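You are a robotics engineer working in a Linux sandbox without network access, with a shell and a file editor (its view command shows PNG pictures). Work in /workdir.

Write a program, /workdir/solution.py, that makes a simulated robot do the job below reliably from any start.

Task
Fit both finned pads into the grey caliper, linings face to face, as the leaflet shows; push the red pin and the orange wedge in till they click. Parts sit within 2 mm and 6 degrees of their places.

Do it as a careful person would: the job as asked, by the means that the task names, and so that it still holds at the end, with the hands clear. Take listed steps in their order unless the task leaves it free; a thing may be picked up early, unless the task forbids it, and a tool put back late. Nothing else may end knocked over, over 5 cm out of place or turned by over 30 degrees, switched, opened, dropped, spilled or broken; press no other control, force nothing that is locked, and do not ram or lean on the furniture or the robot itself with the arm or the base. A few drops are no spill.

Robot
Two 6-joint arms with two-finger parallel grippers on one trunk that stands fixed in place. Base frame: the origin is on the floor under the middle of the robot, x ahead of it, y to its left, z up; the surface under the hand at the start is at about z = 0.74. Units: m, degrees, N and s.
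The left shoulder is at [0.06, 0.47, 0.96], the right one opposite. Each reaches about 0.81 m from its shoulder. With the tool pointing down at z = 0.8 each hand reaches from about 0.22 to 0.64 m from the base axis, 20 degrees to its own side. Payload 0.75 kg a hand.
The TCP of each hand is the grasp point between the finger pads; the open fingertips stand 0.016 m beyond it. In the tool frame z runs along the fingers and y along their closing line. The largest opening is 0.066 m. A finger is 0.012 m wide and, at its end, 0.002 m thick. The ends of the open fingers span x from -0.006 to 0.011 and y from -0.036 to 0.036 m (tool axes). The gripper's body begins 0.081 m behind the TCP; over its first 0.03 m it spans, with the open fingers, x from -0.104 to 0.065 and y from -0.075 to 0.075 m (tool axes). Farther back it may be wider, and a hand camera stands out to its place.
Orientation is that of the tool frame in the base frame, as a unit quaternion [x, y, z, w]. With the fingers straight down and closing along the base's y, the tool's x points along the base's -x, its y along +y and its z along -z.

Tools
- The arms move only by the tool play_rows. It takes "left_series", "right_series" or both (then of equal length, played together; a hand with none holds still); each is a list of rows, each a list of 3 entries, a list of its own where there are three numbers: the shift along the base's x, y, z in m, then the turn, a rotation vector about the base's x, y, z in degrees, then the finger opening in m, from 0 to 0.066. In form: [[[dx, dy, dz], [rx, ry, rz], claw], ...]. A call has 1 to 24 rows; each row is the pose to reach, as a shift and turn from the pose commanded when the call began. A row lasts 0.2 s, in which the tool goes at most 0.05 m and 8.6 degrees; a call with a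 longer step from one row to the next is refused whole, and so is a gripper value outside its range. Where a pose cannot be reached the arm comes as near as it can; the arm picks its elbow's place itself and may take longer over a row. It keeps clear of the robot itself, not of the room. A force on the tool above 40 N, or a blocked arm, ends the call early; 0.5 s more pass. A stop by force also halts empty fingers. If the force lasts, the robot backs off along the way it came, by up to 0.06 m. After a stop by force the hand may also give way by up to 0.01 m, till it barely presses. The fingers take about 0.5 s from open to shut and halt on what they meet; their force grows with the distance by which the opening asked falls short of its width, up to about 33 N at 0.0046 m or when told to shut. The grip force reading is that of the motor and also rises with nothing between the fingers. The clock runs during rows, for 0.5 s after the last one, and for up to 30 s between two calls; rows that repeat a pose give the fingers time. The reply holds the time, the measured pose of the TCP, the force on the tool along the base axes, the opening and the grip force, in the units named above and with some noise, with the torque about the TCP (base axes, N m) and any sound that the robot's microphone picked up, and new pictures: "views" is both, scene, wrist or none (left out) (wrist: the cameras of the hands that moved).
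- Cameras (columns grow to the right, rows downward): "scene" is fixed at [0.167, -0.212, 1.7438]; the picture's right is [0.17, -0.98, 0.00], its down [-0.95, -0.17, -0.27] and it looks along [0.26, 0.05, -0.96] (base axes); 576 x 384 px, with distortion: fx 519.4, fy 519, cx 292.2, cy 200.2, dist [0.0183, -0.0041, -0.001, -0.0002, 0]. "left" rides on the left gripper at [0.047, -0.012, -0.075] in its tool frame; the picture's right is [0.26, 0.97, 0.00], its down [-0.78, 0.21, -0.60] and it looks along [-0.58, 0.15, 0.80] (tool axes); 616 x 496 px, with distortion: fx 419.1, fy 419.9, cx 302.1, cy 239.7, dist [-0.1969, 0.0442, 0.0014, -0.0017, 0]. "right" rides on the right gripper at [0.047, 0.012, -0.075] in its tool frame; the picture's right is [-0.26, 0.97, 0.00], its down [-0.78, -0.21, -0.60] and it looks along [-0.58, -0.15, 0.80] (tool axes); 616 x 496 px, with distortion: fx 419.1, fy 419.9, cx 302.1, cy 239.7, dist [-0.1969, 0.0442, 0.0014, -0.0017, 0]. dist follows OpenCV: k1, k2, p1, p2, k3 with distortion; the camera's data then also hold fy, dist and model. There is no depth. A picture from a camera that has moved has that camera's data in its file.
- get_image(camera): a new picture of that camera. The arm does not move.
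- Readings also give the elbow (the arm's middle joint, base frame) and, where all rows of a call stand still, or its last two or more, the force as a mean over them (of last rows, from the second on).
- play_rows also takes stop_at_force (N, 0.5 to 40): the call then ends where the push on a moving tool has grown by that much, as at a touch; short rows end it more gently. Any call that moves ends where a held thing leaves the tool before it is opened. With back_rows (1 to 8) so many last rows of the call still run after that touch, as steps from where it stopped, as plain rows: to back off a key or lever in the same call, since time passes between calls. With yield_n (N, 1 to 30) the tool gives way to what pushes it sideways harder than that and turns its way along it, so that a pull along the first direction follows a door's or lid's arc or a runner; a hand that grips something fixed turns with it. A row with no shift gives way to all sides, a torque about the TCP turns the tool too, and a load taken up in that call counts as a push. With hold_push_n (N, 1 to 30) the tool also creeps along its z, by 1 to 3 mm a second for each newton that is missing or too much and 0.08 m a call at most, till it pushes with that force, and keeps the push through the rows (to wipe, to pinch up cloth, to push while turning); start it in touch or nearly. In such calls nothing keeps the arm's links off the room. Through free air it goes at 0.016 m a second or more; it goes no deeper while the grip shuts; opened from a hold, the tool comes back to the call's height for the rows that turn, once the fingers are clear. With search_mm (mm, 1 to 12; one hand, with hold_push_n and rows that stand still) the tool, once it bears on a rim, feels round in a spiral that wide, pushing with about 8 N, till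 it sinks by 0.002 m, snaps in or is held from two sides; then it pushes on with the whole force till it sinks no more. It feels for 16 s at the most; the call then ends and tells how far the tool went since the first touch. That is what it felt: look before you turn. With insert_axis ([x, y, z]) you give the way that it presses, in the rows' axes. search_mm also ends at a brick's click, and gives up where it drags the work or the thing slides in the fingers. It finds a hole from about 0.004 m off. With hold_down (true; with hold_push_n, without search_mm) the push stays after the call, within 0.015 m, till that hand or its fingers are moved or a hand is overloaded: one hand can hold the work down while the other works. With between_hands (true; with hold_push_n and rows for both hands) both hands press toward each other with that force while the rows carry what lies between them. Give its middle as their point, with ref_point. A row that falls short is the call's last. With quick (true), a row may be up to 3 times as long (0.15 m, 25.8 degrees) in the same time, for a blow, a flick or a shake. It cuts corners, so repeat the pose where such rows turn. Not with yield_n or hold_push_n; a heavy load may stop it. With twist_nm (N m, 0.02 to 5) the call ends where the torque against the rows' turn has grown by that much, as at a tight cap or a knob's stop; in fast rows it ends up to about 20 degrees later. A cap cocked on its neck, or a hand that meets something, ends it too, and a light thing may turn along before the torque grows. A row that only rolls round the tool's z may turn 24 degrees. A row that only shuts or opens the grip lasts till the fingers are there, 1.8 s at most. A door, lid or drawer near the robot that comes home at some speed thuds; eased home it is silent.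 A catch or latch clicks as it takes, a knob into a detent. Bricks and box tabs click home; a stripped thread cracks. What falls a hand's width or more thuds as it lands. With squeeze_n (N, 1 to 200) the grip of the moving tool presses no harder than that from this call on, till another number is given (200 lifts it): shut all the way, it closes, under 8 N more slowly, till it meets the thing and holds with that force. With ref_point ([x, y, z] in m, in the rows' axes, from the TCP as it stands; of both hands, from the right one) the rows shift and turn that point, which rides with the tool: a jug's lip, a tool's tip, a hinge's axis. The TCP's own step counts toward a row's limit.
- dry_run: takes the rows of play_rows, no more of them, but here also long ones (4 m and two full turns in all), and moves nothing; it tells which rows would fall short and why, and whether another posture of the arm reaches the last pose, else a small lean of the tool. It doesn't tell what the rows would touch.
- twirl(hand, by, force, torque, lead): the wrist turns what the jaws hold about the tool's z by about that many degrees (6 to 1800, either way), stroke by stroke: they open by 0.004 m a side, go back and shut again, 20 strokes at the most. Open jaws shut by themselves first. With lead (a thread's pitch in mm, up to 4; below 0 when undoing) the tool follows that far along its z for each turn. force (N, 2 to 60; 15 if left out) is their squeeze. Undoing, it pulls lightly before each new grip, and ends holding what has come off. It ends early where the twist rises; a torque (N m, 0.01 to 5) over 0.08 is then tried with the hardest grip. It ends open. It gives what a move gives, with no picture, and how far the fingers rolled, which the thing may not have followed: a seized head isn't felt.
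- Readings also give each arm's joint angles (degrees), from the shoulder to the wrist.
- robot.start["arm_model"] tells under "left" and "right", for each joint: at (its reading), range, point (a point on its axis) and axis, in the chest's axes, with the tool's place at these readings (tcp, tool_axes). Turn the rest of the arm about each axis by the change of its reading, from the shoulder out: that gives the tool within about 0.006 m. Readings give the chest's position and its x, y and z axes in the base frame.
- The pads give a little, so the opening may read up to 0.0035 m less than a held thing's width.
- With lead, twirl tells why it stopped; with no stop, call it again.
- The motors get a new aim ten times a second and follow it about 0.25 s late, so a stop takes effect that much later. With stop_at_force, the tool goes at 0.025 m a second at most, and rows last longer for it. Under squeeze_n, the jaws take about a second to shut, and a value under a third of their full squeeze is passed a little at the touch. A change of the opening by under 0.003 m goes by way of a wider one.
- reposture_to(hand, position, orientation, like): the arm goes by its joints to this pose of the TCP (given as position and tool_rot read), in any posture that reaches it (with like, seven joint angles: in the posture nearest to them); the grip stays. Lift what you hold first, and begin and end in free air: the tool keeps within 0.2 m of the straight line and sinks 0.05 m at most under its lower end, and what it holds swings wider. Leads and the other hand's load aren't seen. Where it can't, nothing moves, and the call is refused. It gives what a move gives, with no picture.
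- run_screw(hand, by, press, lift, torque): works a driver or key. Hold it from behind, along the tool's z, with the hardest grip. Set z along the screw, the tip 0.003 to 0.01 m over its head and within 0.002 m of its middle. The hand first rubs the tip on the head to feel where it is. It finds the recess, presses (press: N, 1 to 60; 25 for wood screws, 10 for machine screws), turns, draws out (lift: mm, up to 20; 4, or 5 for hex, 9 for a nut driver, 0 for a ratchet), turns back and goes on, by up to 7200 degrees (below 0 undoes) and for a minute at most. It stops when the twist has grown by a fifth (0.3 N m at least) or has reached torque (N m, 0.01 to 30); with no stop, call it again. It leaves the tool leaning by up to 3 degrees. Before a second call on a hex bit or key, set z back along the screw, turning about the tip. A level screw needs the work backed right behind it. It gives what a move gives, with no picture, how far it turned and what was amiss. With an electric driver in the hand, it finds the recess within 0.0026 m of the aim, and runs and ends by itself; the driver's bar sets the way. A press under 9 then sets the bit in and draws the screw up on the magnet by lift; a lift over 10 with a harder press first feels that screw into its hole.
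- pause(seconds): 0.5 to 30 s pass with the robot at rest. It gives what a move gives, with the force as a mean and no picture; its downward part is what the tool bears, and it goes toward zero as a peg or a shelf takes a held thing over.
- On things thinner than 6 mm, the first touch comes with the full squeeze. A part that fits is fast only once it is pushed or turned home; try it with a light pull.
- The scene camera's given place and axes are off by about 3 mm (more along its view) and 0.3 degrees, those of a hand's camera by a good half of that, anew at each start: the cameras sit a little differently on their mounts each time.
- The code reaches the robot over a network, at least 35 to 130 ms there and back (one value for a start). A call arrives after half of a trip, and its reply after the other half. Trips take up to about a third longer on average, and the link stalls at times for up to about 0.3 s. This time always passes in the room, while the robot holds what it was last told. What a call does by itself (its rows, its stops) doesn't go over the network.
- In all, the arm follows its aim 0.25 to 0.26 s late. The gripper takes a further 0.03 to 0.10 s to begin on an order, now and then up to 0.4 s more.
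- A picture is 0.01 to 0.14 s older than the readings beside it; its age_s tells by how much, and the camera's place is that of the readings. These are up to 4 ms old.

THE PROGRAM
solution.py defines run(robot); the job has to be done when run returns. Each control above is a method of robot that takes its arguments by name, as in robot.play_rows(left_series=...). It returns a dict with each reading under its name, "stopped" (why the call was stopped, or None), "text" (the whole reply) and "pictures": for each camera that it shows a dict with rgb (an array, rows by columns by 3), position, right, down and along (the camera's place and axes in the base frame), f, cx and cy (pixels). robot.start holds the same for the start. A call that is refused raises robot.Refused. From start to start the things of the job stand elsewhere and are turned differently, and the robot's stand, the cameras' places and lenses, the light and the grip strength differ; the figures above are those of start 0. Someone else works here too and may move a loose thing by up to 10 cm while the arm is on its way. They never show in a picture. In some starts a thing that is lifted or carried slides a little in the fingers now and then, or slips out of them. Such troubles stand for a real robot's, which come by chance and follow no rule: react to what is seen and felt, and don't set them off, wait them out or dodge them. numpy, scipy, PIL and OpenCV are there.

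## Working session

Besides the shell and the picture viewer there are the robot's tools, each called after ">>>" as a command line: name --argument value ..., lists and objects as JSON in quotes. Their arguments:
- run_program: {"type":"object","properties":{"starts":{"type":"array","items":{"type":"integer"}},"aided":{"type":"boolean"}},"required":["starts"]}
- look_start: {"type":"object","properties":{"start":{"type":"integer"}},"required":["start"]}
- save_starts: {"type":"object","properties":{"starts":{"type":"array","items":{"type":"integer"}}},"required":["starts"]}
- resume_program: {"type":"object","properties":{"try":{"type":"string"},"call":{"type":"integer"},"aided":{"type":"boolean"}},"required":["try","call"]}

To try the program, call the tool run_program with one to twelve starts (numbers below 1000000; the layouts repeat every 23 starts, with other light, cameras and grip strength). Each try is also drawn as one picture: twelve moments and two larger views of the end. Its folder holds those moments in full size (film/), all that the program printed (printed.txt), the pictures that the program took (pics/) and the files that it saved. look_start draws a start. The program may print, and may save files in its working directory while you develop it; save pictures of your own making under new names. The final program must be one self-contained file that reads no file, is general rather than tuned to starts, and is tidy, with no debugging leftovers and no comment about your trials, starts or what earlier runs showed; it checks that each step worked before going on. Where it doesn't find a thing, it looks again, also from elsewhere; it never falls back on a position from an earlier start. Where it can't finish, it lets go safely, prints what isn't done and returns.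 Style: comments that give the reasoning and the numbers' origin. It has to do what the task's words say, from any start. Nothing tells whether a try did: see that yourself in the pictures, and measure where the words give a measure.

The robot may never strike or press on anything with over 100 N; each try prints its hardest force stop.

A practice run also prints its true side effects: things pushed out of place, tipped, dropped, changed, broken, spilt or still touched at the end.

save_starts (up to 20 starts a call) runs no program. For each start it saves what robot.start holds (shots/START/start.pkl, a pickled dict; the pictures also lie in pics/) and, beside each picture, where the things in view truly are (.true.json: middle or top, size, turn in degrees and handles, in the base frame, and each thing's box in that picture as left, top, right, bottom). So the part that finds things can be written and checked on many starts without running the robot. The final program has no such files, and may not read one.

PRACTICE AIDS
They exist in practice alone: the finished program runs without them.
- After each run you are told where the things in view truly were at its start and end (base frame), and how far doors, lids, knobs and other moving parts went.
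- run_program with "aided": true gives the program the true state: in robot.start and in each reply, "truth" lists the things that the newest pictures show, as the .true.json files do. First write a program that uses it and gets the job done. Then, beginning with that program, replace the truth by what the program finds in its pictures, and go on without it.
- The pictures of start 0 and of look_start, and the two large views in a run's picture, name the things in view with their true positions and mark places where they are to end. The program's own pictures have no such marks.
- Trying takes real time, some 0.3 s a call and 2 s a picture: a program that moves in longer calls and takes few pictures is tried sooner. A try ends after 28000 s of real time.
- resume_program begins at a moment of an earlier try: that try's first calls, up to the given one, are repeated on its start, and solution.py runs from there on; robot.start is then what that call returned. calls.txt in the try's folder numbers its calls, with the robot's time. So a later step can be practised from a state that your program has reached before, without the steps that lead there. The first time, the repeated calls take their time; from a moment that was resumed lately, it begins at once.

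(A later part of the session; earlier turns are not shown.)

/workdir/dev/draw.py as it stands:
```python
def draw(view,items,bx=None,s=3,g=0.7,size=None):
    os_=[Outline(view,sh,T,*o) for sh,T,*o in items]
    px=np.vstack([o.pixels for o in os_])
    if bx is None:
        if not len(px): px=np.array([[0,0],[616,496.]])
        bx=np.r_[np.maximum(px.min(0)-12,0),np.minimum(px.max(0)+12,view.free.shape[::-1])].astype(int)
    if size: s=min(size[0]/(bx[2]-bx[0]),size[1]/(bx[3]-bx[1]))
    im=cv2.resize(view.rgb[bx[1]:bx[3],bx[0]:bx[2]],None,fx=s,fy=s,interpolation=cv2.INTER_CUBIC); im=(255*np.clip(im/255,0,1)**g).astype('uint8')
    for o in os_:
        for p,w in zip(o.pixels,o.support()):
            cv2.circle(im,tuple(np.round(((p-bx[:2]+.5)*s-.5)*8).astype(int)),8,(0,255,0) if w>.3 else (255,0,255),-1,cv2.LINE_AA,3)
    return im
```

>>> run_program --starts '[221,222,224,225,226,227,228,229]'

```text
start 221: the program ran to its end; ended at 584 s after 241 calls; force stops 0; side effects: none; picture: runs/038_start221/film.png
truly, at the start (base frame, m): finned pad middle [0.342, 0.21, 0.743], turned 81.0 degrees; finned pad middle [0.319, -0.014, 0.743], turned 46.0 degrees; pad pin middle [0.338, -0.168, 0.766], turned 17.0 degrees; transport wedge middle [0.408, -0.169, 0.779], turned -87.0 degrees; pin board middle [0.373, -0.17, 0.754], turned -87.0 degrees; pad board middle [0.4, 0.115, 0.752], turned -90.0 degrees; chain box middle [0.325, -0.33, 0.754], turned -2.0 degrees; address label middle [0.49, -0.39, 0.815], turned -90.0 degrees; bar end stopper middle [0.35, 0.342, 0.768], turned -90.0 degrees; label feeder middle [0.516, -0.39, 0.777], turned -90.0 degrees; cleat box middle [0.31, -0.41, 0.753], turned 3.0 degrees; lock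 collar middle [0.35, 0.404, 0.772], turned 2.0 degrees; brake leaflet middle [0.628, 0.031, 0.873], turned -83.0 degrees; sealant bottle middle [0.285, -0.485, 0.777], turned -90.0 degrees; rim tape roll middle [0.37, -0.485, 0.753], turned -90.0 degrees; right grip rest middle [0.35, 0.46, 0.756], turned -90.0 degrees
truly, at the end (base frame, m): finned pad middle [0.45, -0.027, 0.834], turned -90.0 degrees; finned pad middle [0.45, -0.013, 0.834], turned 90.0 degrees; pad pin middle [0.45, -0.027, 0.836], turned 0.0 degrees; transport wedge middle [0.45, -0.02, 0.847], turned -90.0 degrees; bar end stopper middle [0.35, 0.342, 0.768], turned -90.0 degrees; lock collar middle [0.35, 0.404, 0.772], turned 2.0 degrees; chain box middle [0.325, -0.33, 0.754], turned -2.0 degrees; cleat box middle [0.31, -0.41, 0.753], turned 3.0 degrees; address label middle [0.49, -0.39, 0.815], turned -90.0 degrees; sealant bottle middle [0.285, -0.485, 0.777], turned -90.0 degrees; flanged grip middle [0.35, 0.497, 0.772], turned -3.0 degrees; right grip rest middle [0.35, 0.46, 0.756], turned -90.0 degrees; rim tape roll middle [0.37, -0.485, 0.753], turned -90.0 degrees; pin board middle [0.373, -0.17, 0.754], turned -87.0 degrees; label feeder middle [0.516, -0.39, 0.777], turned -90.0 degrees; pad board middle [0.4, 0.115, 0.752], turned -90.0 degrees
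truly, parts that move: shipping carton left bottom flap turns from 90 (shut) to 0 (open) degrees: 0 at the start, 0 to 0 on the way, 0 at the end; shipping carton left wall turns from 90 (shut) to 0 (open) degrees: 2 at the start, 2 to 2 on the way, 2 at the end; shipping carton front bottom flap turns from 90 (shut) to 0 (open) degrees: 0 at the start, 0 to 0 on the way, 0 at the end
Both pads, the pin and the wedge are fitted.

start 222: the program ran to its end; ended at 1044 s after 457 calls; force stops 0; side effects: none; picture: runs/038_start222/film.png
truly, at the start (base frame, m): finned pad middle [0.351, 0.014, 0.743], turned 43.0 degrees; finned pad middle [0.29, -0.148, 0.743], turned -174.0 degrees; pad pin middle [0.372, -0.125, 0.766], turned 12.0 degrees; transport wedge middle [0.441, -0.132, 0.779], turned -92.0 degrees; pad board middle [0.4, 0.115, 0.752], turned -90.0 degrees; brake leaflet middle [0.627, 0.036, 0.873], turned -86.0 degrees; bar end stopper middle [0.35, 0.342, 0.768], turned -90.0 degrees; pin board middle [0.406, -0.13, 0.754], turned -92.0 degrees; address label middle [0.49, -0.39, 0.815], turned -90.0 degrees; chain box middle [0.325, -0.33, 0.754], turned -2.0 degrees; lock collar middle [0.35, 0.404, 0.772], turned 2.0 degrees; cleat box middle [0.31, -0.41, 0.753], turned 3.0 degrees; label feeder middle [0.516, -0.39, 0.777], turned -90.0 degrees; sealant bottle middle [0.285, -0.485, 0.777], turned -90.0 degrees; rim tape roll middle [0.37, -0.485, 0.753], turned -90.0 degrees; right grip rest middle [0.35, 0.46, 0.756], turned -90.0 degrees
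truly, at the end (base frame, m): finned pad middle [0.45, -0.013, 0.834], turned 90.0 degrees; finned pad middle [0.45, -0.027, 0.834], turned -90.0 degrees; pad pin middle [0.45, -0.027, 0.837], turned -178.0 degrees; transport wedge middle [0.45, -0.02, 0.847], turned -90.0 degrees; bar end stopper middle [0.35, 0.342, 0.768], turned -90.0 degrees; lock collar middle [0.35, 0.404, 0.772], turned 2.0 degrees; chain box middle [0.325, -0.33, 0.754], turned -2.0 degrees; cleat box middle [0.31, -0.41, 0.753], turned 3.0 degrees; address label middle [0.49, -0.39, 0.815], turned -90.0 degrees; sealant bottle middle [0.285, -0.485, 0.777], turned -90.0 degrees; flanged grip middle [0.35, 0.497, 0.772], turned -3.0 degrees; right grip rest middle [0.35, 0.46, 0.756], turned -90.0 degrees; rim tape roll middle [0.37, -0.485, 0.753], turned -90.0 degrees; label feeder middle [0.516, -0.39, 0.777], turned -90.0 degrees; pin board middle [0.406, -0.13, 0.754], turned -92.0 degrees; pad board middle [0.4, 0.115, 0.752], turned -90.0 degrees
truly, parts that move: shipping carton left bottom flap turns from 90 (shut) to 0 (open) degrees: 0 at the start, 0 to 0 on the way, 0 at the end; shipping carton left wall turns from 90 (shut) to 0 (open) degrees: 2 at the start, 2 to 2 on the way, 2 at the end
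Trouble: the first pad does not enter the caliper.
Both pads, the pin and the wedge are fitted.

start 224: the program ran to its end; ended at 729 s after 307 calls; force stops 0; side effects: none; picture: runs/038_start224/film.png
truly, at the start (base frame, m): finned pad middle [0.469, 0.155, 0.743], turned 149.0 degrees; finned pad middle [0.456, -0.157, 0.743], turned -68.0 degrees; pad pin middle [0.329, -0.028, 0.766], turned 12.0 degrees; transport wedge middle [0.399, -0.035, 0.779], turned -92.0 degrees; pad board middle [0.399, 0.215, 0.752], turned -90.0 degrees; pin board middle [0.364, -0.033, 0.754], turned -92.0 degrees; chain box middle [0.325, -0.23, 0.754], turned -2.0 degrees; brake leaflet middle [0.641, 0.212, 0.873], turned -78.0 degrees; bar end stopper middle [0.35, 0.442, 0.768], turned -90.0 degrees; cleat box middle [0.31, -0.31, 0.753], turned 3.0 degrees; address label middle [0.49, -0.29, 0.815], turned -90.0 degrees; sealant bottle middle [0.285, -0.385, 0.777], turned -90.0 degrees; label feeder middle [0.516, -0.29, 0.777], turned -90.0 degrees; lock collar middle [0.35, 0.503, 0.772], turned 2.0 degrees; rim tape roll middle [0.37, -0.385, 0.753], turned -90.0 degrees
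truly, at the end (base frame, m): finned pad middle [0.45, 0.073, 0.834], turned -90.0 degrees; finned pad middle [0.45, 0.087, 0.835], turned 90.0 degrees; pad pin middle [0.45, 0.072, 0.836], turned 0.0 degrees; transport wedge middle [0.45, 0.08, 0.847], turned -89.0 degrees; sealant bottle middle [0.285, -0.385, 0.777], turned -90.0 degrees; cleat box middle [0.31, -0.31, 0.753], turned 3.0 degrees; bar end stopper middle [0.35, 0.442, 0.768], turned -90.0 degrees; rim tape roll middle [0.37, -0.385, 0.753], turned -90.0 degrees; address label middle [0.49, -0.29, 0.815], turned -90.0 degrees; chain box middle [0.325, -0.23, 0.754], turned -2.0 degrees; lock collar middle [0.35, 0.503, 0.772], turned 2.0 degrees; pad board middle [0.399, 0.215, 0.752], turned -90.0 degrees; label feeder middle [0.516, -0.29, 0.777], turned -90.0 degrees; shipping carton left bottom flap middle [0.328, -0.535, 0.748], turned to 0.0 degrees (shut 90.0, open 0.0); shipping carton left wall middle [0.415, -0.535, 0.748], turned to 2.0 degrees (shut 90.0, open 0.0); right grip rest middle [0.35, 0.56, 0.756], turned -90.0 degrees
truly, parts that move: shipping carton left bottom flap turns from 90 (shut) to 0 (open) degrees: 0 at the start, 0 to 0 on the way, 0 at the end; shipping carton left wall turns from 90 (shut) to 0 (open) degrees: 2 at the start, 2 to 2 on the way, 2 at the end; shipping carton left top flap turns from 90 (shut) to 0 (open) degrees: 0 at the start, 0 to 0 on the way, 0 at the end; shipping carton front top flap turns from 90 (shut) to 0 (open) degrees: 0 at the start, 0 to 0 on the way, 0 at the end; shipping carton front bottom flap turns from 90 (shut) to 0 (open) degrees: 0 at the start, 0 to 0 on the way, 0 at the end
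Trouble: the second pad has slid too far in the fingers.
Trouble: the second pad has slid too far in the fingers.
Trouble: the second pad has slid too far in the fingers.
Both pads, the pin and the wedge are fitted.

start 225: the program ran to its end; ended at 668 s after 266 calls; force stops 0; side effects: none; picture: runs/038_start225/film.png
truly, at the start (base frame, m): finned pad middle [0.332, -0.14, 0.743], turned -167.0 degrees; finned pad middle [0.388, -0.024, 0.75], turned 137.0 degrees; pad pin middle [0.335, -0.299, 0.766], turned 27.0 degrees; transport wedge middle [0.404, -0.287, 0.779], turned -77.0 degrees; pad board middle [0.354, 0.034, 0.752], turned -82.0 degrees; bar end stopper middle [0.35, 0.242, 0.768], turned -90.0 degrees; chain box middle [0.325, -0.43, 0.754], turned -2.0 degrees; lock collar middle [0.35, 0.303, 0.772], turned 2.0 degrees; address label middle [0.49, -0.49, 0.815], turned -90.0 degrees; pin board middle [0.37, -0.294, 0.754], turned -77.0 degrees; cleat box middle [0.31, -0.51, 0.753], turned 3.0 degrees; brake leaflet middle [0.631, -0.182, 0.873], turned -101.0 degrees; sealant bottle middle [0.285, -0.585, 0.777], turned -90.0 degrees; rim tape roll middle [0.37, -0.585, 0.753], turned -90.0 degrees; label feeder middle [0.516, -0.49, 0.777], turned -90.0 degrees; right grip rest middle [0.35, 0.36, 0.756], turned -90.0 degrees
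truly, at the end (base frame, m): finned pad middle [0.45, -0.127, 0.834], turned -90.0 degrees; finned pad middle [0.45, -0.113, 0.834], turned 90.0 degrees; pad pin middle [0.45, -0.127, 0.836], turned 179.0 degrees; transport wedge middle [0.45, -0.12, 0.847], turned 91.0 degrees; lock collar middle [0.35, 0.303, 0.772], turned 2.0 degrees; flanged grip middle [0.35, 0.397, 0.772], turned -3.0 degrees; bar end stopper middle [0.35, 0.242, 0.768], turned -90.0 degrees; right grip rest middle [0.35, 0.36, 0.756], turned -90.0 degrees; chain box middle [0.325, -0.43, 0.754], turned -2.0 degrees; pin board middle [0.37, -0.295, 0.754], turned -77.0 degrees; address label middle [0.49, -0.49, 0.815], turned -90.0 degrees; cleat box middle [0.31, -0.51, 0.753], turned 3.0 degrees; sealant bottle middle [0.285, -0.585, 0.777], turned -90.0 degrees; label feeder middle [0.516, -0.49, 0.777], turned -90.0 degrees; rim tape roll middle [0.37, -0.585, 0.753], turned -90.0 degrees; brake leaflet middle [0.631, -0.182, 0.873], turned -101.0 degrees
Both pads, the pin and the wedge are fitted.

start 226: the program ran to its end; ended at 591 s after 248 calls; force stops 0; side effects: none; picture: runs/038_start226/film.png
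truly, at the start (base frame, m): finned pad middle [0.3, 0.168, 0.743], turned 112.0 degrees; finned pad middle [0.495, 0.204, 0.743], turned 104.0 degrees; pad pin middle [0.341, -0.012, 0.766], turned -6.0 degrees; transport wedge middle [0.406, -0.039, 0.779], turned -110.0 degrees; pad board middle [0.423, 0.242, 0.752], turned -73.0 degrees; pin board middle [0.373, -0.027, 0.754], turned -110.0 degrees; chain box middle [0.325, -0.23, 0.754], turned -2.0 degrees; address label middle [0.49, -0.29, 0.815], turned -90.0 degrees; brake leaflet middle [0.624, 0.183, 0.873], turned -88.0 degrees; bar end stopper middle [0.35, 0.442, 0.768], turned -90.0 degrees; cleat box middle [0.31, -0.31, 0.753], turned 3.0 degrees; label feeder middle [0.516, -0.29, 0.777], turned -90.0 degrees; lock collar middle [0.35, 0.503, 0.772], turned 2.0 degrees; sealant bottle middle [0.285, -0.385, 0.777], turned -90.0 degrees; rim tape roll middle [0.37, -0.385, 0.753], turned -90.0 degrees; right grip rest middle [0.35, 0.56, 0.756], turned -90.0 degrees
truly, at the end (base frame, m): finned pad middle [0.45, 0.073, 0.834], turned -90.0 degrees; finned pad middle [0.45, 0.087, 0.834], turned 90.0 degrees; pad pin middle [0.45, 0.073, 0.836], turned 0.0 degrees; transport wedge middle [0.45, 0.08, 0.847], turned -90.0 degrees; sealant bottle middle [0.285, -0.385, 0.777], turned -90.0 degrees; cleat box middle [0.31, -0.31, 0.753], turned 3.0 degrees; bar end stopper middle [0.35, 0.442, 0.768], turned -90.0 degrees; rim tape roll middle [0.37, -0.385, 0.753], turned -90.0 degrees; address label middle [0.49, -0.29, 0.815], turned -90.0 degrees; chain box middle [0.325, -0.23, 0.754], turned -2.0 degrees; pad board middle [0.423, 0.242, 0.752], turned -73.0 degrees; label feeder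 middle [0.516, -0.29, 0.777], turned -90.0 degrees; shipping carton left bottom flap middle [0.328, -0.535, 0.748], turned to 0.0 degrees (shut 90.0, open 0.0); shipping carton left wall middle [0.415, -0.535, 0.748], turned to 2.0 degrees (shut 90.0, open 0.0); right grip rest middle [0.35, 0.56, 0.756], turned -90.0 degrees; shipping carton front bottom flap middle [0.324, -0.565, 0.742], turned to 0.0 degrees (shut 90.0, open 0.0)
truly, parts that move: shipping carton left bottom flap turns from 90 (shut) to 0 (open) degrees: 0 at the start, 0 to 0 on the way, 0 at the end; shipping carton left wall turns from 90 (shut) to 0 (open) degrees: 2 at the start, 2 to 2 on the way, 2 at the end; shipping carton front bottom flap turns from 90 (shut) to 0 (open) degrees: 0 at the start, 0 to 0 on the way, 0 at the end; shipping carton left top flap turns from 90 (shut) to 0 (open) degrees: 0 at the start, 0 to 0 on the way, 0 at the end; shipping carton front top flap turns from 90 (shut) to 0 (open) degrees: 0 at the start, 0 to 0 on the way, 0 at the end
Both pads, the pin and the wedge are fitted.

start 227: the program ran to its end; ended at 536 s after 221 calls; force stops 0; side effects: none; picture: runs/038_start227/film.png
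truly, at the start (base frame, m): finned pad middle [0.322, -0.01, 0.743], turned 125.0 degrees; finned pad middle [0.314, -0.085, 0.743], turned 148.0 degrees; pad pin middle [0.42, -0.275, 0.766], turned 15.0 degrees; transport wedge middle [0.49, -0.278, 0.779], turned -89.0 degrees; pad board middle [0.4, 0.015, 0.752], turned -90.0 degrees; bar end stopper middle [0.35, 0.242, 0.768], turned -90.0 degrees; chain box middle [0.325, -0.43, 0.754], turned -2.0 degrees; address label middle [0.49, -0.49, 0.815], turned -90.0 degrees; pin board middle [0.455, -0.278, 0.754], turned -89.0 degrees; lock collar middle [0.35, 0.303, 0.772], turned 2.0 degrees; cleat box middle [0.31, -0.51, 0.753], turned 3.0 degrees; brake leaflet middle [0.655, -0.072, 0.873], turned -85.0 degrees; label feeder middle [0.516, -0.49, 0.777], turned -90.0 degrees; sealant bottle middle [0.285, -0.585, 0.777], turned -90.0 degrees; rim tape roll middle [0.37, -0.585, 0.753], turned -90.0 degrees
truly, at the end (base frame, m): finned pad middle [0.45, -0.127, 0.834], turned -90.0 degrees; finned pad middle [0.45, -0.113, 0.835], turned 90.0 degrees; pad pin middle [0.45, -0.128, 0.837], turned -1.0 degrees; transport wedge middle [0.45, -0.12, 0.847], turned -90.0 degrees; lock collar middle [0.35, 0.303, 0.772], turned 2.0 degrees; flanged grip middle [0.35, 0.397, 0.772], turned -3.0 degrees; bar end stopper middle [0.35, 0.242, 0.768], turned -90.0 degrees; right grip rest middle [0.35, 0.36, 0.756], turned -90.0 degrees; chain box middle [0.325, -0.43, 0.754], turned -2.0 degrees; address label middle [0.49, -0.49, 0.815], turned -90.0 degrees; cleat box middle [0.31, -0.51, 0.753], turned 3.0 degrees; pin board middle [0.456, -0.278, 0.754], turned -89.0 degrees; sealant bottle middle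 [0.285, -0.585, 0.777], turned -90.0 degrees; label feeder middle [0.516, -0.49, 0.777], turned -90.0 degrees; rim tape roll middle [0.37, -0.585, 0.753], turned -90.0 degrees; pad board middle [0.4, 0.015, 0.752], turned -90.0 degrees
Both pads, the pin and the wedge are fitted.

start 228: the program ran to its end; ended at 579 s after 254 calls; force stops 0; side effects: none; picture: runs/038_start228/film.png
truly, at the start (base frame, m): finned pad middle [0.36, 0.046, 0.743], turned 156.0 degrees; finned pad middle [0.528, -0.078, 0.743], turned -85.0 degrees; pad pin middle [0.312, -0.056, 0.766], turned -15.0 degrees; transport wedge middle [0.371, -0.093, 0.779], turned -119.0 degrees; pad board middle [0.4, 0.215, 0.752], turned -90.0 degrees; chain box middle [0.325, -0.23, 0.754], turned -2.0 degrees; pin board middle [0.341, -0.076, 0.754], turned -119.0 degrees; address label middle [0.49, -0.29, 0.815], turned -90.0 degrees; cleat box middle [0.31, -0.31, 0.753], turned 3.0 degrees; sealant bottle middle [0.285, -0.385, 0.777], turned -90.0 degrees; label feeder middle [0.516, -0.29, 0.777], turned -90.0 degrees; brake leaflet middle [0.668, 0.095, 0.873], turned -91.0 degrees; rim tape roll middle [0.37, -0.385, 0.753], turned -90.0 degrees; bar end stopper middle [0.35, 0.442, 0.768], turned -90.0 degrees; lock collar middle [0.35, 0.503, 0.772], turned 2.0 degrees
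truly, at the end (base frame, m): finned pad middle [0.45, 0.073, 0.834], turned -90.0 degrees; finned pad middle [0.45, 0.087, 0.834], turned 89.0 degrees; pad pin middle [0.45, 0.073, 0.836], turned 0.0 degrees; transport wedge middle [0.45, 0.08, 0.847], turned -90.0 degrees; sealant bottle middle [0.285, -0.385, 0.777], turned -90.0 degrees; cleat box middle [0.31, -0.31, 0.753], turned 3.0 degrees; bar end stopper middle [0.35, 0.442, 0.768], turned -90.0 degrees; rim tape roll middle [0.37, -0.385, 0.753], turned -90.0 degrees; address label middle [0.49, -0.29, 0.815], turned -90.0 degrees; chain box middle [0.325, -0.23, 0.754], turned -2.0 degrees; lock collar middle [0.35, 0.503, 0.772], turned 2.0 degrees; pad board middle [0.4, 0.215, 0.752], turned -90.0 degrees; label feeder middle [0.516, -0.29, 0.777], turned -90.0 degrees; shipping carton left bottom flap middle [0.328, -0.535, 0.748], turned to 0.0 degrees (shut 90.0, open 0.0); right grip rest middle [0.35, 0.56, 0.756], turned -90.0 degrees; shipping carton left wall middle [0.415, -0.535, 0.748], turned to 2.0 degrees (shut 90.0, open 0.0)
truly, parts that move: shipping carton left bottom flap turns from 90 (shut) to 0 (open) degrees: 0 at the start, 0 to 0 on the way, 0 at the end; shipping carton left wall turns from 90 (shut) to 0 (open) degrees: 2 at the start, 2 to 2 on the way, 2 at the end; shipping carton front bottom flap turns from 90 (shut) to 0 (open) degrees: 0 at the start, 0 to 0 on the way, 0 at the end; shipping carton left top flap turns from 90 (shut) to 0 (open) degrees: 0 at the start, 0 to 0 on the way, 0 at the end
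Both pads, the pin and the wedge are fitted.

start 229: the program ran to its end; ended at 663 s after 271 calls; force stops 0; side effects: none; picture: runs/038_start229/film.png
truly, at the start (base frame, m): finned pad middle [0.364, 0.289, 0.743], turned -8.0 degrees; finned pad middle [0.521, 0.193, 0.743], turned -46.0 degrees; pad pin middle [0.362, -0.026, 0.766], turned 12.0 degrees; transport wedge middle [0.432, -0.033, 0.779], turned -92.0 degrees; bar end stopper middle [0.4, 0.492, 0.768], turned -90.0 degrees; pad board middle [0.45, 0.265, 0.752], turned -90.0 degrees; pin board middle [0.397, -0.031, 0.754], turned -92.0 degrees; chain box middle [0.375, -0.18, 0.754], turned -2.0 degrees; lock collar middle [0.4, 0.553, 0.772], turned 2.0 degrees; cleat box middle [0.36, -0.26, 0.753], turned 3.0 degrees; address label middle [0.54, -0.24, 0.815], turned -90.0 degrees; right grip rest middle [0.4, 0.61, 0.756], turned -90.0 degrees; flanged grip middle [0.4, 0.647, 0.772], turned -3.0 degrees; sealant bottle middle [0.335, -0.335, 0.777], turned -90.0 degrees
truly, at the end (base frame, m): finned pad middle [0.5, 0.123, 0.834], turned -90.0 degrees; finned pad middle [0.5, 0.137, 0.834], turned 90.0 degrees; pad pin middle [0.5, 0.123, 0.836], turned 0.0 degrees; transport wedge middle [0.5, 0.13, 0.847], turned -91.0 degrees; sealant bottle middle [0.335, -0.335, 0.777], turned -90.0 degrees; cleat box middle [0.36, -0.26, 0.753], turned 3.0 degrees; rim tape roll middle [0.42, -0.335, 0.753], turned -90.0 degrees; shipping carton left bottom flap middle [0.378, -0.485, 0.748], turned to 0.0 degrees (shut 90.0, open 0.0); chain box middle [0.375, -0.18, 0.754], turned -2.0 degrees; pad board middle [0.45, 0.265, 0.752], turned -90.0 degrees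; address label middle [0.54, -0.24, 0.815], turned -90.0 degrees; shipping carton front bottom flap middle [0.374, -0.515, 0.742], turned to 0.0 degrees (shut 90.0, open 0.0); lock collar middle [0.4, 0.553, 0.772], turned 2.0 degrees; shipping carton left wall middle [0.465, -0.485, 0.748], turned to 2.0 degrees (shut 90.0, open 0.0); shipping carton middle [0.465, -0.515, 0.742], turned -90.0 degrees; label feeder middle [0.566, -0.24, 0.777], turned -90.0 degrees
truly, parts that move: shipping carton left bottom flap turns from 90 (shut) to 0 (open) degrees: 0 at the start, 0 to 0 on the way, 0 at the end; shipping carton front bottom flap turns from 90 (shut) to 0 (open) degrees: 0 at the start, 0 to 0 on the way, 0 at the end; shipping carton left wall turns from 90 (shut) to 0 (open) degrees: 2 at the start, 2 to 2 on the way, 2 at the end; shipping carton left top flap turns from 90 (shut) to 0 (open) degrees: 0 at the start, 0 to 0 on the way, 0 at the end; shipping carton front top flap turns from 90 (shut) to 0 (open) degrees: 0 at the start, 0 to 0 on the way, 0 at the end; shipping carton back bottom flap turns from 90 (shut) to 0 (open) degrees: 0 at the start, 0 to 0 on the way, 0 at the end
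Both pads, the pin and the wedge are fitted.
```

```bash
cd /workdir && cp solution.py keep/solution_cf15.py && ls runs/038_start222 && head -5 runs/038_start222/calls.txt && grep -c heard runs/038_start222/calls.txt; cat dev/sum.sh dev/tr.sh dev/build.py; cat dev/tdist.py
```

```text
calls.txt
film
film.png
pics
printed.txt
solution.py
1 1.4 s reposture_to
2 3.2 s reposture_to
3 5.3 s play_rows
4 6.2 s play_rows
5 7.8 s play_rows
0
#!/bin/bash
# sum.sh RUN : one line of events per start
for d in runs/$(printf %03d $1)_start*; do echo -n "${d#*start}: "; awk '
/ survey/{printf "SURVEY "} / plan /{printf "%s%s ", ($0~/left/?"l":"r"), ($0~/relay/?"R":"")} / lay_down/{printf "lay "} / insert /{printf "<%s> ", $NF; pend=0}
/ push .* [0-9]*N miss/{p=$0} /entered False/{f++; if(f%2)printf "x"} / press /{printf "press "} /STOPPED/{printf "STOP "} /heard/{printf "%s ", substr($NF,1,4)} /NOT SEEN/{printf "?%s ",$6}
/Trouble/{printf "T%s] ", $1} /end; cpu/{printf "| %s %s\n",$2,$NF}' $d/trace.txt; done
#!/bin/bash
# tr.sh run start [from-call to-call]
grep -v "see #.*caliper 0\|see #.*board 0" runs/$(printf %03d $1)_start$2/trace.txt | awk -v a=${3:-0} -v b=${4:-99999} '{n=substr($1,2)+0} n>=a&&n<=b' | sed 's/  */ /g; s/\[ /[/g; s/ \]/]/g; s/ [0-9]*s\]/]/' | cut -c1-150
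import sys,glob
fs=sorted(glob.glob('src/*.py'))+[f'dev/{a}.py' for a in sys.argv[1:]]
s=''.join(open(f).read().strip('\n')+'\n\n\n' for f in fs).rstrip('\n')+'\n'
compile(s,'solution.py','exec'); open('solution.py','w').write(s); print(s.count('\n'),'lines')
# practice only: false beliefs and fingers that open by themselves, to exercise the recovery
_D = [None]; _DONE = set()
def _dice():
    if _D[0] is None: _D[0] = np.random.default_rng(int(np.asarray(_R[0].start['pictures']['scene']['rgb']).sum()))
    return _D[0]
_plan3 = Job.plan
def _plan4(self, parts, seat):
    d = _dice()
    if ('m', seat.name) not in _DONE:
        _DONE.add(('m', seat.name))
        if d.random() < _PMOVE:
            part = (_plan3(self, parts, seat) or parts)[0]
            group = [part] if part in self.pads else [self.pin_board] + [p for p in (self.pin, self.wedge) if not p.holder]
            rest = [(t.shape, t.at) for t in self.things if t not in group and t.known]
            for _ in range(200):
                c = group[0].middle; v = d.uniform(25, 100) * rz(d.uniform(0, 360)) @ X
                M = shift(c + v) @ pose(rz(d.uniform(-25, 25))) @ shift(-c)
                if 300 < (c + v)[0] < 500 and abs((c + v)[1] - self.caliper.at[1, 3]) < 215 and min(apart(group[0].shape, M @ group[0].at, *o, 20) for o in rest) > 12: break
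            for t in group: t.unknown.value = M @ t.unknown.value
            _say('TEST moved', group[0].name, v.round()); _print('TEST moved', group[0].name, v[:2].round())
    return _plan3(self, parts, seat)
Job.plan = _plan4
_follow3 = Arm.follow; _J = [None]
_ins = Job.insert
def _ins2(self, arm, seat):
    _J[0] = None
    if ('d', seat.name) not in _DONE:
        _DONE.add(('d', seat.name))
        if _dice().random() < _PDROP: _J[0] = seat.name
    return _ins(self, arm, seat)
Job.insert = _ins2
def _follow4(self, path, *a, **k):
    if _J[0] and self.opening == 0 and self.width > 3:
        way = [c for a_, b in zip([self.q] + path, path) for c in between(a_, b, 10, 5)]
        _follow3(self, way[:_dice().integers(1, len(way) + 1)][::-4][::-1])
        _say('TEST drop', _J[0], self.at[:3, 3].round()); _print('TEST drop', _J[0], self.at[:3, 3].round()); _J[0] = None
        self.grip(self.width + 8); self.grip(0); raise Stopped('TEST: it left the tool ' + str(_R[0].n))
    return _follow3(self, path, *a, **k)
Arm.follow = _follow4
_PMOVE, _PDROP = .4, .45
```

View /workdir/runs/038_start222/film.png

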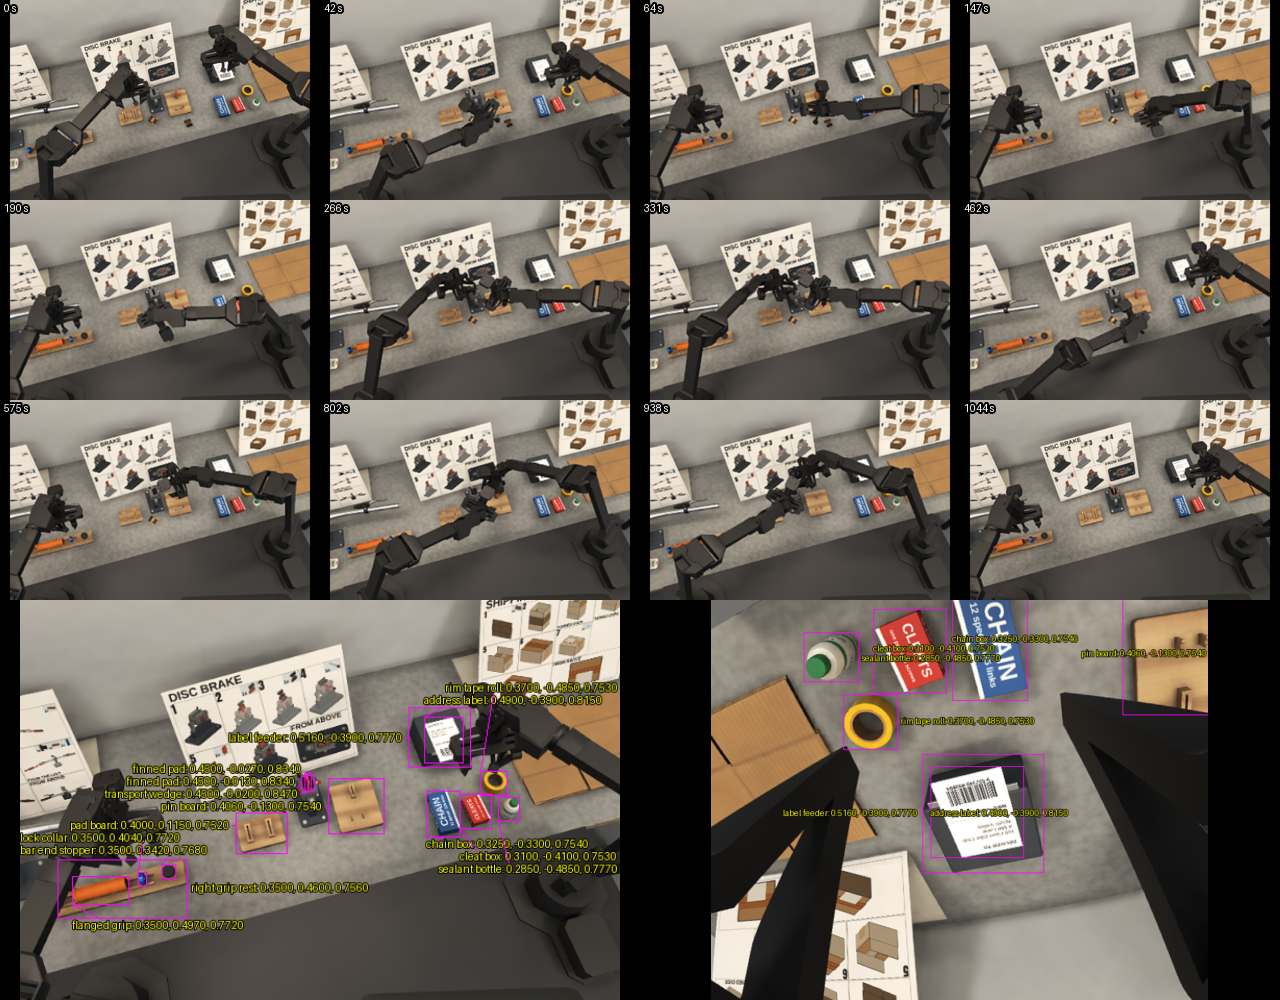

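```bash
cd /workdir && python3 dev/build.py hooks
```

```text
2133 lines
```

>>> run_program --starts '[222,224]' --aided true

```text
start 222: the program ran to its end; ended at 629 s after 263 calls; force stops 0; side effects: none; picture: runs/039_start222/film.png
truly, at the start (base frame, m): finned pad middle [0.351, 0.014, 0.743], turned 43.0 degrees; finned pad middle [0.29, -0.148, 0.743], turned -174.0 degrees; pad pin middle [0.372, -0.125, 0.766], turned 12.0 degrees; transport wedge middle [0.441, -0.132, 0.779], turned -92.0 degrees; pad board middle [0.4, 0.115, 0.752], turned -90.0 degrees; brake leaflet middle [0.627, 0.036, 0.873], turned -86.0 degrees; bar end stopper middle [0.35, 0.342, 0.768], turned -90.0 degrees; pin board middle [0.406, -0.13, 0.754], turned -92.0 degrees; address label middle [0.49, -0.39, 0.815], turned -90.0 degrees; chain box middle [0.325, -0.33, 0.754], turned -2.0 degrees; lock collar middle [0.35, 0.404, 0.772], turned 2.0 degrees; cleat box middle [0.31, -0.41, 0.753], turned 3.0 degrees; label feeder middle [0.516, -0.39, 0.777], turned -90.0 degrees; sealant bottle middle [0.285, -0.485, 0.777], turned -90.0 degrees; rim tape roll middle [0.37, -0.485, 0.753], turned -90.0 degrees; right grip rest middle [0.35, 0.46, 0.756], turned -90.0 degrees
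truly, at the end (base frame, m): finned pad middle [0.45, -0.027, 0.834], turned -90.0 degrees; finned pad middle [0.45, -0.013, 0.835], turned 90.0 degrees; pad pin middle [0.45, -0.027, 0.837], turned -1.0 degrees; transport wedge middle [0.45, -0.02, 0.847], turned -89.0 degrees; bar end stopper middle [0.35, 0.342, 0.768], turned -90.0 degrees; lock collar middle [0.35, 0.404, 0.772], turned 2.0 degrees; chain box middle [0.325, -0.33, 0.754], turned -2.0 degrees; cleat box middle [0.31, -0.41, 0.753], turned 3.0 degrees; address label middle [0.49, -0.39, 0.815], turned -90.0 degrees; sealant bottle middle [0.285, -0.485, 0.777], turned -90.0 degrees; flanged grip middle [0.35, 0.497, 0.772], turned -3.0 degrees; right grip rest middle [0.35, 0.46, 0.756], turned -90.0 degrees; rim tape roll middle [0.37, -0.485, 0.753], turned -90.0 degrees; label feeder middle [0.516, -0.39, 0.777], turned -90.0 degrees; pin board middle [0.408, -0.13, 0.754], turned -92.0 degrees; pad board middle [0.4, 0.115, 0.752], turned -90.0 degrees
truly, parts that move: shipping carton left bottom flap turns from 90 (shut) to 0 (open) degrees: 0 at the start, 0 to 0 on the way, 0 at the end; shipping carton left wall turns from 90 (shut) to 0 (open) degrees: 2 at the start, 2 to 2 on the way, 2 at the end; shipping carton front bottom flap turns from 90 (shut) to 0 (open) degrees: 0 at the start, 0 to 0 on the way, 0 at the end
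Both pads, the pin and the wedge are fitted.

start 224: the program ran to its end; ended at 630 s after 286 calls; force stops 0; side effects: none; picture: runs/039_start224/film.png
truly, at the start (base frame, m): finned pad middle [0.469, 0.155, 0.743], turned 149.0 degrees; finned pad middle [0.456, -0.157, 0.743], turned -68.0 degrees; pad pin middle [0.329, -0.028, 0.766], turned 12.0 degrees; transport wedge middle [0.399, -0.035, 0.779], turned -92.0 degrees; pad board middle [0.399, 0.215, 0.752], turned -90.0 degrees; pin board middle [0.364, -0.033, 0.754], turned -92.0 degrees; chain box middle [0.325, -0.23, 0.754], turned -2.0 degrees; brake leaflet middle [0.641, 0.212, 0.873], turned -78.0 degrees; bar end stopper middle [0.35, 0.442, 0.768], turned -90.0 degrees; cleat box middle [0.31, -0.31, 0.753], turned 3.0 degrees; address label middle [0.49, -0.29, 0.815], turned -90.0 degrees; sealant bottle middle [0.285, -0.385, 0.777], turned -90.0 degrees; label feeder middle [0.516, -0.29, 0.777], turned -90.0 degrees; lock collar middle [0.35, 0.503, 0.772], turned 2.0 degrees; rim tape roll middle [0.37, -0.385, 0.753], turned -90.0 degrees
truly, at the end (base frame, m): finned pad middle [0.45, 0.073, 0.834], turned -90.0 degrees; finned pad middle [0.45, 0.087, 0.834], turned 90.0 degrees; pad pin middle [0.45, 0.072, 0.837], turned 0.0 degrees; transport wedge middle [0.45, 0.08, 0.847], turned -90.0 degrees; sealant bottle middle [0.285, -0.385, 0.777], turned -90.0 degrees; cleat box middle [0.31, -0.31, 0.753], turned 3.0 degrees; bar end stopper middle [0.35, 0.442, 0.768], turned -90.0 degrees; rim tape roll middle [0.37, -0.385, 0.753], turned -90.0 degrees; address label middle [0.49, -0.29, 0.815], turned -90.0 degrees; chain box middle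 [0.325, -0.23, 0.754], turned -2.0 degrees; lock collar middle [0.35, 0.503, 0.772], turned 2.0 degrees; pad board middle [0.399, 0.215, 0.752], turned -90.0 degrees; label feeder middle [0.516, -0.29, 0.777], turned -90.0 degrees; shipping carton left bottom flap middle [0.328, -0.535, 0.748], turned to 0.0 degrees (shut 90.0, open 0.0); shipping carton left wall middle [0.415, -0.535, 0.748], turned to 2.0 degrees (shut 90.0, open 0.0); right grip rest middle [0.35, 0.56, 0.756], turned -90.0 degrees
truly, parts that move: shipping carton left bottom flap turns from 90 (shut) to 0 (open) degrees: 0 at the start, 0 to 0 on the way, 0 at the end; shipping carton left wall turns from 90 (shut) to 0 (open) degrees: 2 at the start, 2 to 2 on the way, 2 at the end; shipping carton left top flap turns from 90 (shut) to 0 (open) degrees: 0 at the start, 0 to 0 on the way, 0 at the end; shipping carton front top flap turns from 90 (shut) to 0 (open) degrees: 0 at the start, 0 to 0 on the way, 0 at the end; shipping carton front bottom flap turns from 90 (shut) to 0 (open) degrees: 0 at the start, 0 to 0 on the way, 0 at the end
Trouble: the second pad has slid too far in the fingers.
Both pads, the pin and the wedge are fitted.
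```

```bash
cd /workdir && bash dev/sum.sh 39; bash dev/tr.sh 39 224 | grep -n "Trouble" ; bash dev/tr.sh 39 224 75 150
```

```text
222: SURVEY rR lay l <pad> r <pad> xr <pin> press snap r <wedge> snap | 629s] 191s
224: SURVEY l <pad> r <pad> T[90] lay r <pad> T[111] lay r <pad> xxxr <pin> snap r <wedge> snap | 630s] 189s
41:[90] >> Trouble: the second pad has slid too far in the fingers.
55:[111] >> Trouble: the second pad has slid too far in the fingers.
[76] see #37 r pad 0.59 n305 [-0.1 -0.2 -1. -0.9 -0.6 0.2]
[76] see #38 r pad 0.66 n299 [0.1 0.2 1. 0.7 0.5 -0.1]
[76] plan second pad [455. -159. 744.] right w28 lean 84 skew -0 0s
[76] take pad right 
[78] see #39 r pad 0.59 n349 [-0.9 -1.4 -0.3 0.4 0. 0.]
[80] see #40 r pad 0.57 n318 [-0. 0.1 -0.2 0. -0.1 -0.1]
[89] insert right second pad
[90] see #41 r pad 0.62 n265 [1. 0.3 0.2 -0.2 -0.5 -0.2]
[90] >> Trouble: the second pad has slid too far in the fingers.
[91] lay_down right
[92] see #42 r pad 0.64 n264 [0. -0. 0.1 -0.1 0. 0.]
[96] push [-0.5 -0.7 -6.5] 0N miss [-0.5 -0.4 1.8] F [-17.6, -18.1, 5.4] w 26.7 q2 47
[98] entered True nose [0.4 0.4 0.1] tail [0.4 -0.1 0.1]
[98] inspect pad
[102] see #44 r pad 0.60 n305 [-0. -0.3 0.1 0.8 -0.6 0.]
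[102] see #45 r pad 0.63 n332 [-0.1 0.2 -0. -0.7 0.4 -0.1]
[102] plan second pad [483. -60. 743.] right w28 lean 84 skew -0 0s
[102] take pad right 
[104] see #46 r pad 0.56 n352 [-0.3 -0.4 0.3 0.5 -0.4 -0.]
[106] see #47 r pad 0.59 n318 [0.1 0.1 0. -0.1 0.2 -0.]
[110] insert right second pad
[111] see #48 r pad 0.62 n261 [-0.1 0.1 1. 0.2 0.3 0.]
[111] >> Trouble: the second pad has slid too far in the fingers.
[112] lay_down right
[113] see #49 r pad 0.60 n261 [0.1 -0. 0.2 0. -0.1 0.]
[116] push [0.6 0.4 -5.7] 0N miss [-0.4 -0.6 -0.3] F [-11.5, -12.2, 7.2] w 26.7 q2 50
[118] entered True nose [0.4 0.4 0.2] tail [0.4 -0.1 0.2]
[118] inspect pad
[122] see #51 r pad 0.60 n304 [-0.3 -0.6 -0. 0.5 -0.7 -0.2]
[122] see #52 r pad 0.66 n344 [0. 0.3 0.4 -0.4 0.5 0.]
[122] plan second pad [483. -60. 743.] right w28 lean 84 skew -0 0s
[122] take pad right 
[125] see #53 r pad 0.57 n352 [-0.7 -0.2 0.2 0.5 0.2 0.1]
[127] see #54 r pad 0.57 n318 [-0. -0.1 0.2 -0.2 0.1 -0.]
[130] insert right second pad
[131] see #55 r pad 0.62 n262 [-0.2 1.4 0.8 0.6 0.5 -0.4]
[135] see #57 r pad 0.58 n265 [0.1 0.7 0.1 2.7 -0.2 -0.3]
[137] see #59 l pad 0.63 n360 [-0.2 0. -0.5 -0.5 -0.1 -0.2]
[139] see #61 r pad 0.64 n265 [0. 0.1 0. 0.4 0. 0.]
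[140] see #63 l pad 0.57 n358 [0.1 -0.2 0.2 -0.6 0. -0.]
[143] push [-0.4 -0.4 -9.4] 0N miss [-0.4 0.9 6.2] F [-10.2, -10.2, 8.0] w 26.7 q2 71
[144] see #65 l pad 0.54 n336 [0. 0.3 -0.5 -0.3 -0. -0.2]
[144] entered False nose [-0.4 1.2 25.9] tail [-0.4 1.2 25.9]
[145] push [0. -0. 3.5] 0N miss [-0.2 -0.3 -1.3] F [15.6, 12.6, -11.3] w 26.7 q2 71
[146] push [0.2 0.3 3.5] 0N miss [-0.5 -0.4 -2.8] F [11.4, 9.6, -11.0] w 26.7 q2 71
[147] push [0.5 0.4 3.5] 3N miss [1.7 1.3 9.2] F [4.6, 3.3, -9.5] w 26.7 q2 71
[148] entered False nose [1.4 3.1 42.1] tail [1.1 2.6 42.1]
[149] see #67 l pad 0.60 n359 [0. -0.3 0.1 0. -0.1 -0.1]
```

```bash
cd /workdir && cat dev/lib.py && cat dev/hooks.py
```

```text
import os; os.environ['OMP_NUM_THREADS']=os.environ['OPENBLAS_NUM_THREADS']='1'
import sys,pickle,glob,time,json; sys.path.insert(0,'.')
for f in sorted(glob.glob('src/*.py')): exec(compile(open(f).read(),f,'exec'))
from plot import grid,panel
View.rgb = property(lambda s: s.smooth)
exec(open('dev/draw.py').read())
np.set_printoptions(precision=2,suppress=True,linewidth=190)
STARTS=[1,2,3,4,5,6,9,10,11,12,16,18]
def log(s,r='010'): return pickle.load(open(f'runs/{r}_start{s}/log.pkl','rb'))
_s=open('dev/ref2.py').read(); exec(_s[_s.index('def refine2'):_s.index('STARTS=')])
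SHAPES=[CALIPER,LEAFLET,PIN_BOARD,PAD_BOARD,PAD,PAD,PIN,WEDGE]
@functools.lru_cache(4)
def runlog(r,s): return pickle.load(open(f'runs/{r:03d}_start{s}/log.pkl','rb'))
def view_of(r,s,e):
    p=dict(runlog(r,s)['log'][e['n']][2]['pictures'][e['arm']]); p['rgb']=cv2.imdecode(p['rgb'],1)
    v=View(p); v.at=e['cam']; v.block(finger_solids(e['width']),e['tool'],4); v.n=e['n']
    return v,[(SHAPES[i],T) for i,T in enumerate(e['all']) if T is not None and i!=e['thing']]
def out(ims,cols=6):
    os.system('rm -f v/*.png'); grid(ims,cols,'v/a.png')
def job_of(r,s,pre):
    class R: start=runlog(r,s)['log'][0][2]
    j=Job(R); hs=[None,j.caliper,*j.arms]; j.belief.doubt=pre['doubt'].copy()
    for u,v in zip(j.belief.unknowns,pre['values']): u.value=v
    for t,(k,h,g) in zip(j.things,pre['things']):
        t.known,t.holder=k,hs[h]
        if g: t.grip=Grip.__new__(Grip); vars(t.grip).update(g)
    for a,d in zip(j.arms,pre['arms']): vars(a).update(d)
    return j
def see_of(r,s,i):
    e=runlog(r,s)['sees'][i]; j=job_of(r,s,e['pre']); v,_=view_of(r,s,e); v.arm=j.arms[e['arm']=='left']; v.q=e['q']; v.width=e['width']
    v.screens=list(zip((FINGER,FINGER,HAND),e['screens'])); return j,v,j.things[e['thing']]

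# ================================================================ development hooks
import pickle as _pk, time as _time
np.set_printoptions(precision=2, suppress=True, linewidth=200)
def _packed(d):
    return dict(d, pictures={n: dict(p, rgb=cv2.imencode('.png', np.asarray(p['rgb'], 'uint8'))[1]) for n, p in (d.get('pictures') or {}).items()})
class _Robot:
    def __init__(s, r):
        s.r = r; s.start = r.start; s.Refused = r.Refused; s.n = 0; s.log = [('start', {}, _packed(r.start))]; s.last = r.start; s.truth = r.start.get('truth')
    def __getattr__(s, name):
        def f(**k):
            d = getattr(s.r, name)(**k); s.n += 1; s.log.append((name, k, _packed(d))); s.last = d
            if d.get('pictures'): s.truth = d.get('truth')
            extra = [l for l in d['text'].split('\n') if not l.startswith(('stops so', 'stopped', 'right joints', 't:', 'left_', 'right_', 'chest', 'left joints', 'right joints', 'pic')) and l.strip()]
            if extra: _say('!!', extra)
            return d
        return f
View.rgb = property(lambda s: s.smooth)
_R = [None]; _EXTRA = {}; _IMS = []
_TR = []; _print = print; _ECHO = [False]
def _say(*a):
    _TR.append('[%d %.0fs] ' % (_R[0].n, _R[0].last['t']) + ' '.join(map(str, a)))
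    if _ECHO[0]: _print(_TR[-1])
_SAID = []
class _Enough(Exception): pass
def print(*a):
    _say('>>', *a)
    if a not in _SAID: _print(*a)
    _SAID.append(a)
    if _SAID.count(a) >= 4: _print('DEV STOP'); raise _Enough
def _draw(view, shape, T, others, label):
    o = Outline(view, shape, T, others); px = view.project(place(T, shape.corners))
    bx = np.r_[np.clip(px.min(0) - 25, 0, [560, 440]), np.clip(px.max(0) + 25, 50, view.free.shape[::-1])].astype(int)
    bx[2:] = np.maximum(bx[2:], bx[:2] + 50)
    s = min(300 / (bx[2] - bx[0]), 300 / (bx[3] - bx[1]))
    im = cv2.resize(view.rgb[bx[1]:bx[3], bx[0]:bx[2]], None, fx=s, fy=s, interpolation=cv2.INTER_CUBIC); im = (255 * np.clip(im / 255, 0, 1) ** .65).astype('uint8')
    for p, w in zip(o.pixels, o.support()):
        cv2.circle(im, tuple(np.round(((p - bx[:2] + .5) * s - .5) * 8).astype(int)), 6, (0, 255, 0) if w > .3 else (255, 0, 255), -1, cv2.LINE_AA, 3)
    cv2.putText(im, '#%d ' % len(_IMS) + label, (2, 12), 0, .42, (255, 255, 0)); _IMS.append(im)
_SEES = []
def _state(j):
    hs = [None, j.caliper, *j.arms]
    return dict(values=[u.value for u in j.belief.unknowns], doubt=j.belief.doubt.copy(), things=[(t.known, hs.index(t.holder), t.grip and vars(t.grip)) for t in j.things],
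                arms=[{k: getattr(a, k) for k in ('q', 'mount', 'width', 'opening')} for a in j.arms])
_travel = Cell.travel
def _travel2(self, arm, goal):
    _EXTRA.setdefault('travels', []).append(dict(n=_R[0].n, pre=_state(self), arm=self.arms.index(arm), goal=goal))
    return _travel(self, arm, goal)
Cell.travel = _travel2
_picture = Arm.picture
def _picture2(self):
    v = _picture(self); v.n = _R[0].n; return v
Arm.picture = _picture2
_see = Sight.see
def _see2(self, view, thing, *a, **k):
    before = inv(view.arm.camera(view.q)) @ thing.at
    pre = _state(self)
    f = _see(self, view, thing, *a, **k)
    after = inv(view.arm.camera(view.q)) @ thing.at; M = shift(thing.shape.middle)
    _say('  see #%d' % len(_IMS), view.arm.name[0], thing.name, '%.2f n%d' % (f.score, f.count) if f else 'NOT SEEN', gap(view.at @ after @ M, view.at @ before @ M).round(1) if f else '')
    _SEES.append(dict(pre=pre, q=view.q, screens=[T for _, T in view.screens], n=view.n, arm=view.arm.name, thing=self.things.index(thing), cam=view.at, tool=view.arm.tool(view.q), width=view.width, at=thing.at, score=f.score if f else 0, held=thing.holder is view.arm, all=[t.at if t.known else None for t in self.things]))
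    _draw(view, thing.shape, thing.at, self.others(thing), '[%d] %s %.2f' % (_R[0].n, thing.name, f.score if f else 0))
    return f
Sight.see = _see2
_follow = Arm.follow
_MOVES = []
def _follow2(self, path, *a, **k):
    q0 = self.q
    try: _follow(self, path, *a, **k)
    finally: _MOVES.append(dict(n=_R[0].n, arm=self.name, q0=q0, goal=path[-1], q=self.q, cmd=self.command, lag=self.lag.copy(), rows=len(path)))
Arm.follow = _follow2
def _wrap(cls, name):
    old = getattr(cls, name, None)
    if old is None: return
    def new(self, *a, **k):
        _say(name, *[getattr(x, 'name', None) or (x if isinstance(x, (int, float, str)) else '') for x in a]); return old(self, *a, **k)
    setattr(cls, name, new)
for _n in 'survey inspect take lay_down insert slide press measure let_go'.split(): _wrap(Job, _n) if _n != 'let_go' else None
_offset = Job.entered
def _offset2(self, part, seat):
    r = _offset(self, part, seat); T = inv(self.caliper.at) @ part.at
    if not part.known or part.shape is not seat.shape or norm(T[:3, 3] - seat.point) > 70 or self.offset(part, seat)[2] > 90: return r
    _say('  entered', r, 'nose', (place(T, seat.nose) - seat.point - seat.nose).round(1), 'tail', (place(T, seat.tail * np.abs(seat.way)) - seat.point - seat.tail * np.abs(seat.way)).round(1))
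    if _TR[-1] in _TR[-6:-1]: _TR.pop()
    return r
Job.entered = _offset2
_glide = Arm.glide
def _glide2(self, T, pace=6, force=None):
    a = self.at
    try: _glide(self, T, pace, force)
    except Stopped: _say('  STOPPED'); raise
    finally:
      if force is not None: _say('  push', gap(T, a)[:3].round(1), '%.0fN' % norm(force), 'miss', gap(self.at, T)[:3].round(1), 'F', _R[0].last[self.name + '_wrist_force'], 'w %.1f' % self.width, 'q2 %.0f' % self.q[2])
Arm.glide = _glide2
_look = Cell.look_at
def _look2(self, thing, *a, **k):
    v = _look(self, thing, *a, **k)
    if k.get('side') is not None: _say('  view from', v.arm.name[0], (v.at[:3, 3] - thing.middle).round(), 'q', v.q.round())
    return v
Cell.look_at = _look2
_plan = Job.plan
def _plan2(self, parts, seat):
    _EXTRA.setdefault('worlds', []).append(dict(pre=_state(self), seat=self.seats.index(seat), parts=[self.things.index(p) for p in parts], at=[t.at if t.known else None for t in self.things], arms=[[u.value for u in a.unknowns] for a in self.arms]))
    t0 = _time.process_time(); r = _plan(self, parts, seat)
    if not r: _say('NO PLAN'); return r
    g = r[2]
    _say('plan', seat.name, r[0].middle.round(), r[1].name, 'w%.0f lean %.0f skew %.0f' % (g.width, angle(g.tool[:3, 2], -Z), 90 - angle(g.tool[:3, 2], X)), 'relay' if r[3] is not None else '', '%.0fs' % (_time.process_time() - t0)); return r
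Job.plan = _plan2
_run = run
def run(robot):
    _R[0] = r = _Robot(robot); t0 = _time.process_time()
    try: _run(r)
    except _Enough: pass
    finally:
        import resource; _say('peak %d MB' % (resource.getrusage(0).ru_maxrss >> 10)); _say('end; cpu %.0fs' % (_time.process_time() - t0))
        if getattr(robot, 'offline', False) is not True:
            _pk.dump(dict(log=r.log, ims=[cv2.imencode('.jpg', i)[1] for i in _IMS], moves=_MOVES, sees=_SEES, extra=_EXTRA), open('log.pkl', 'wb'))
            open('trace.txt', 'w').write('\n'.join(_TR) + '\n')
```

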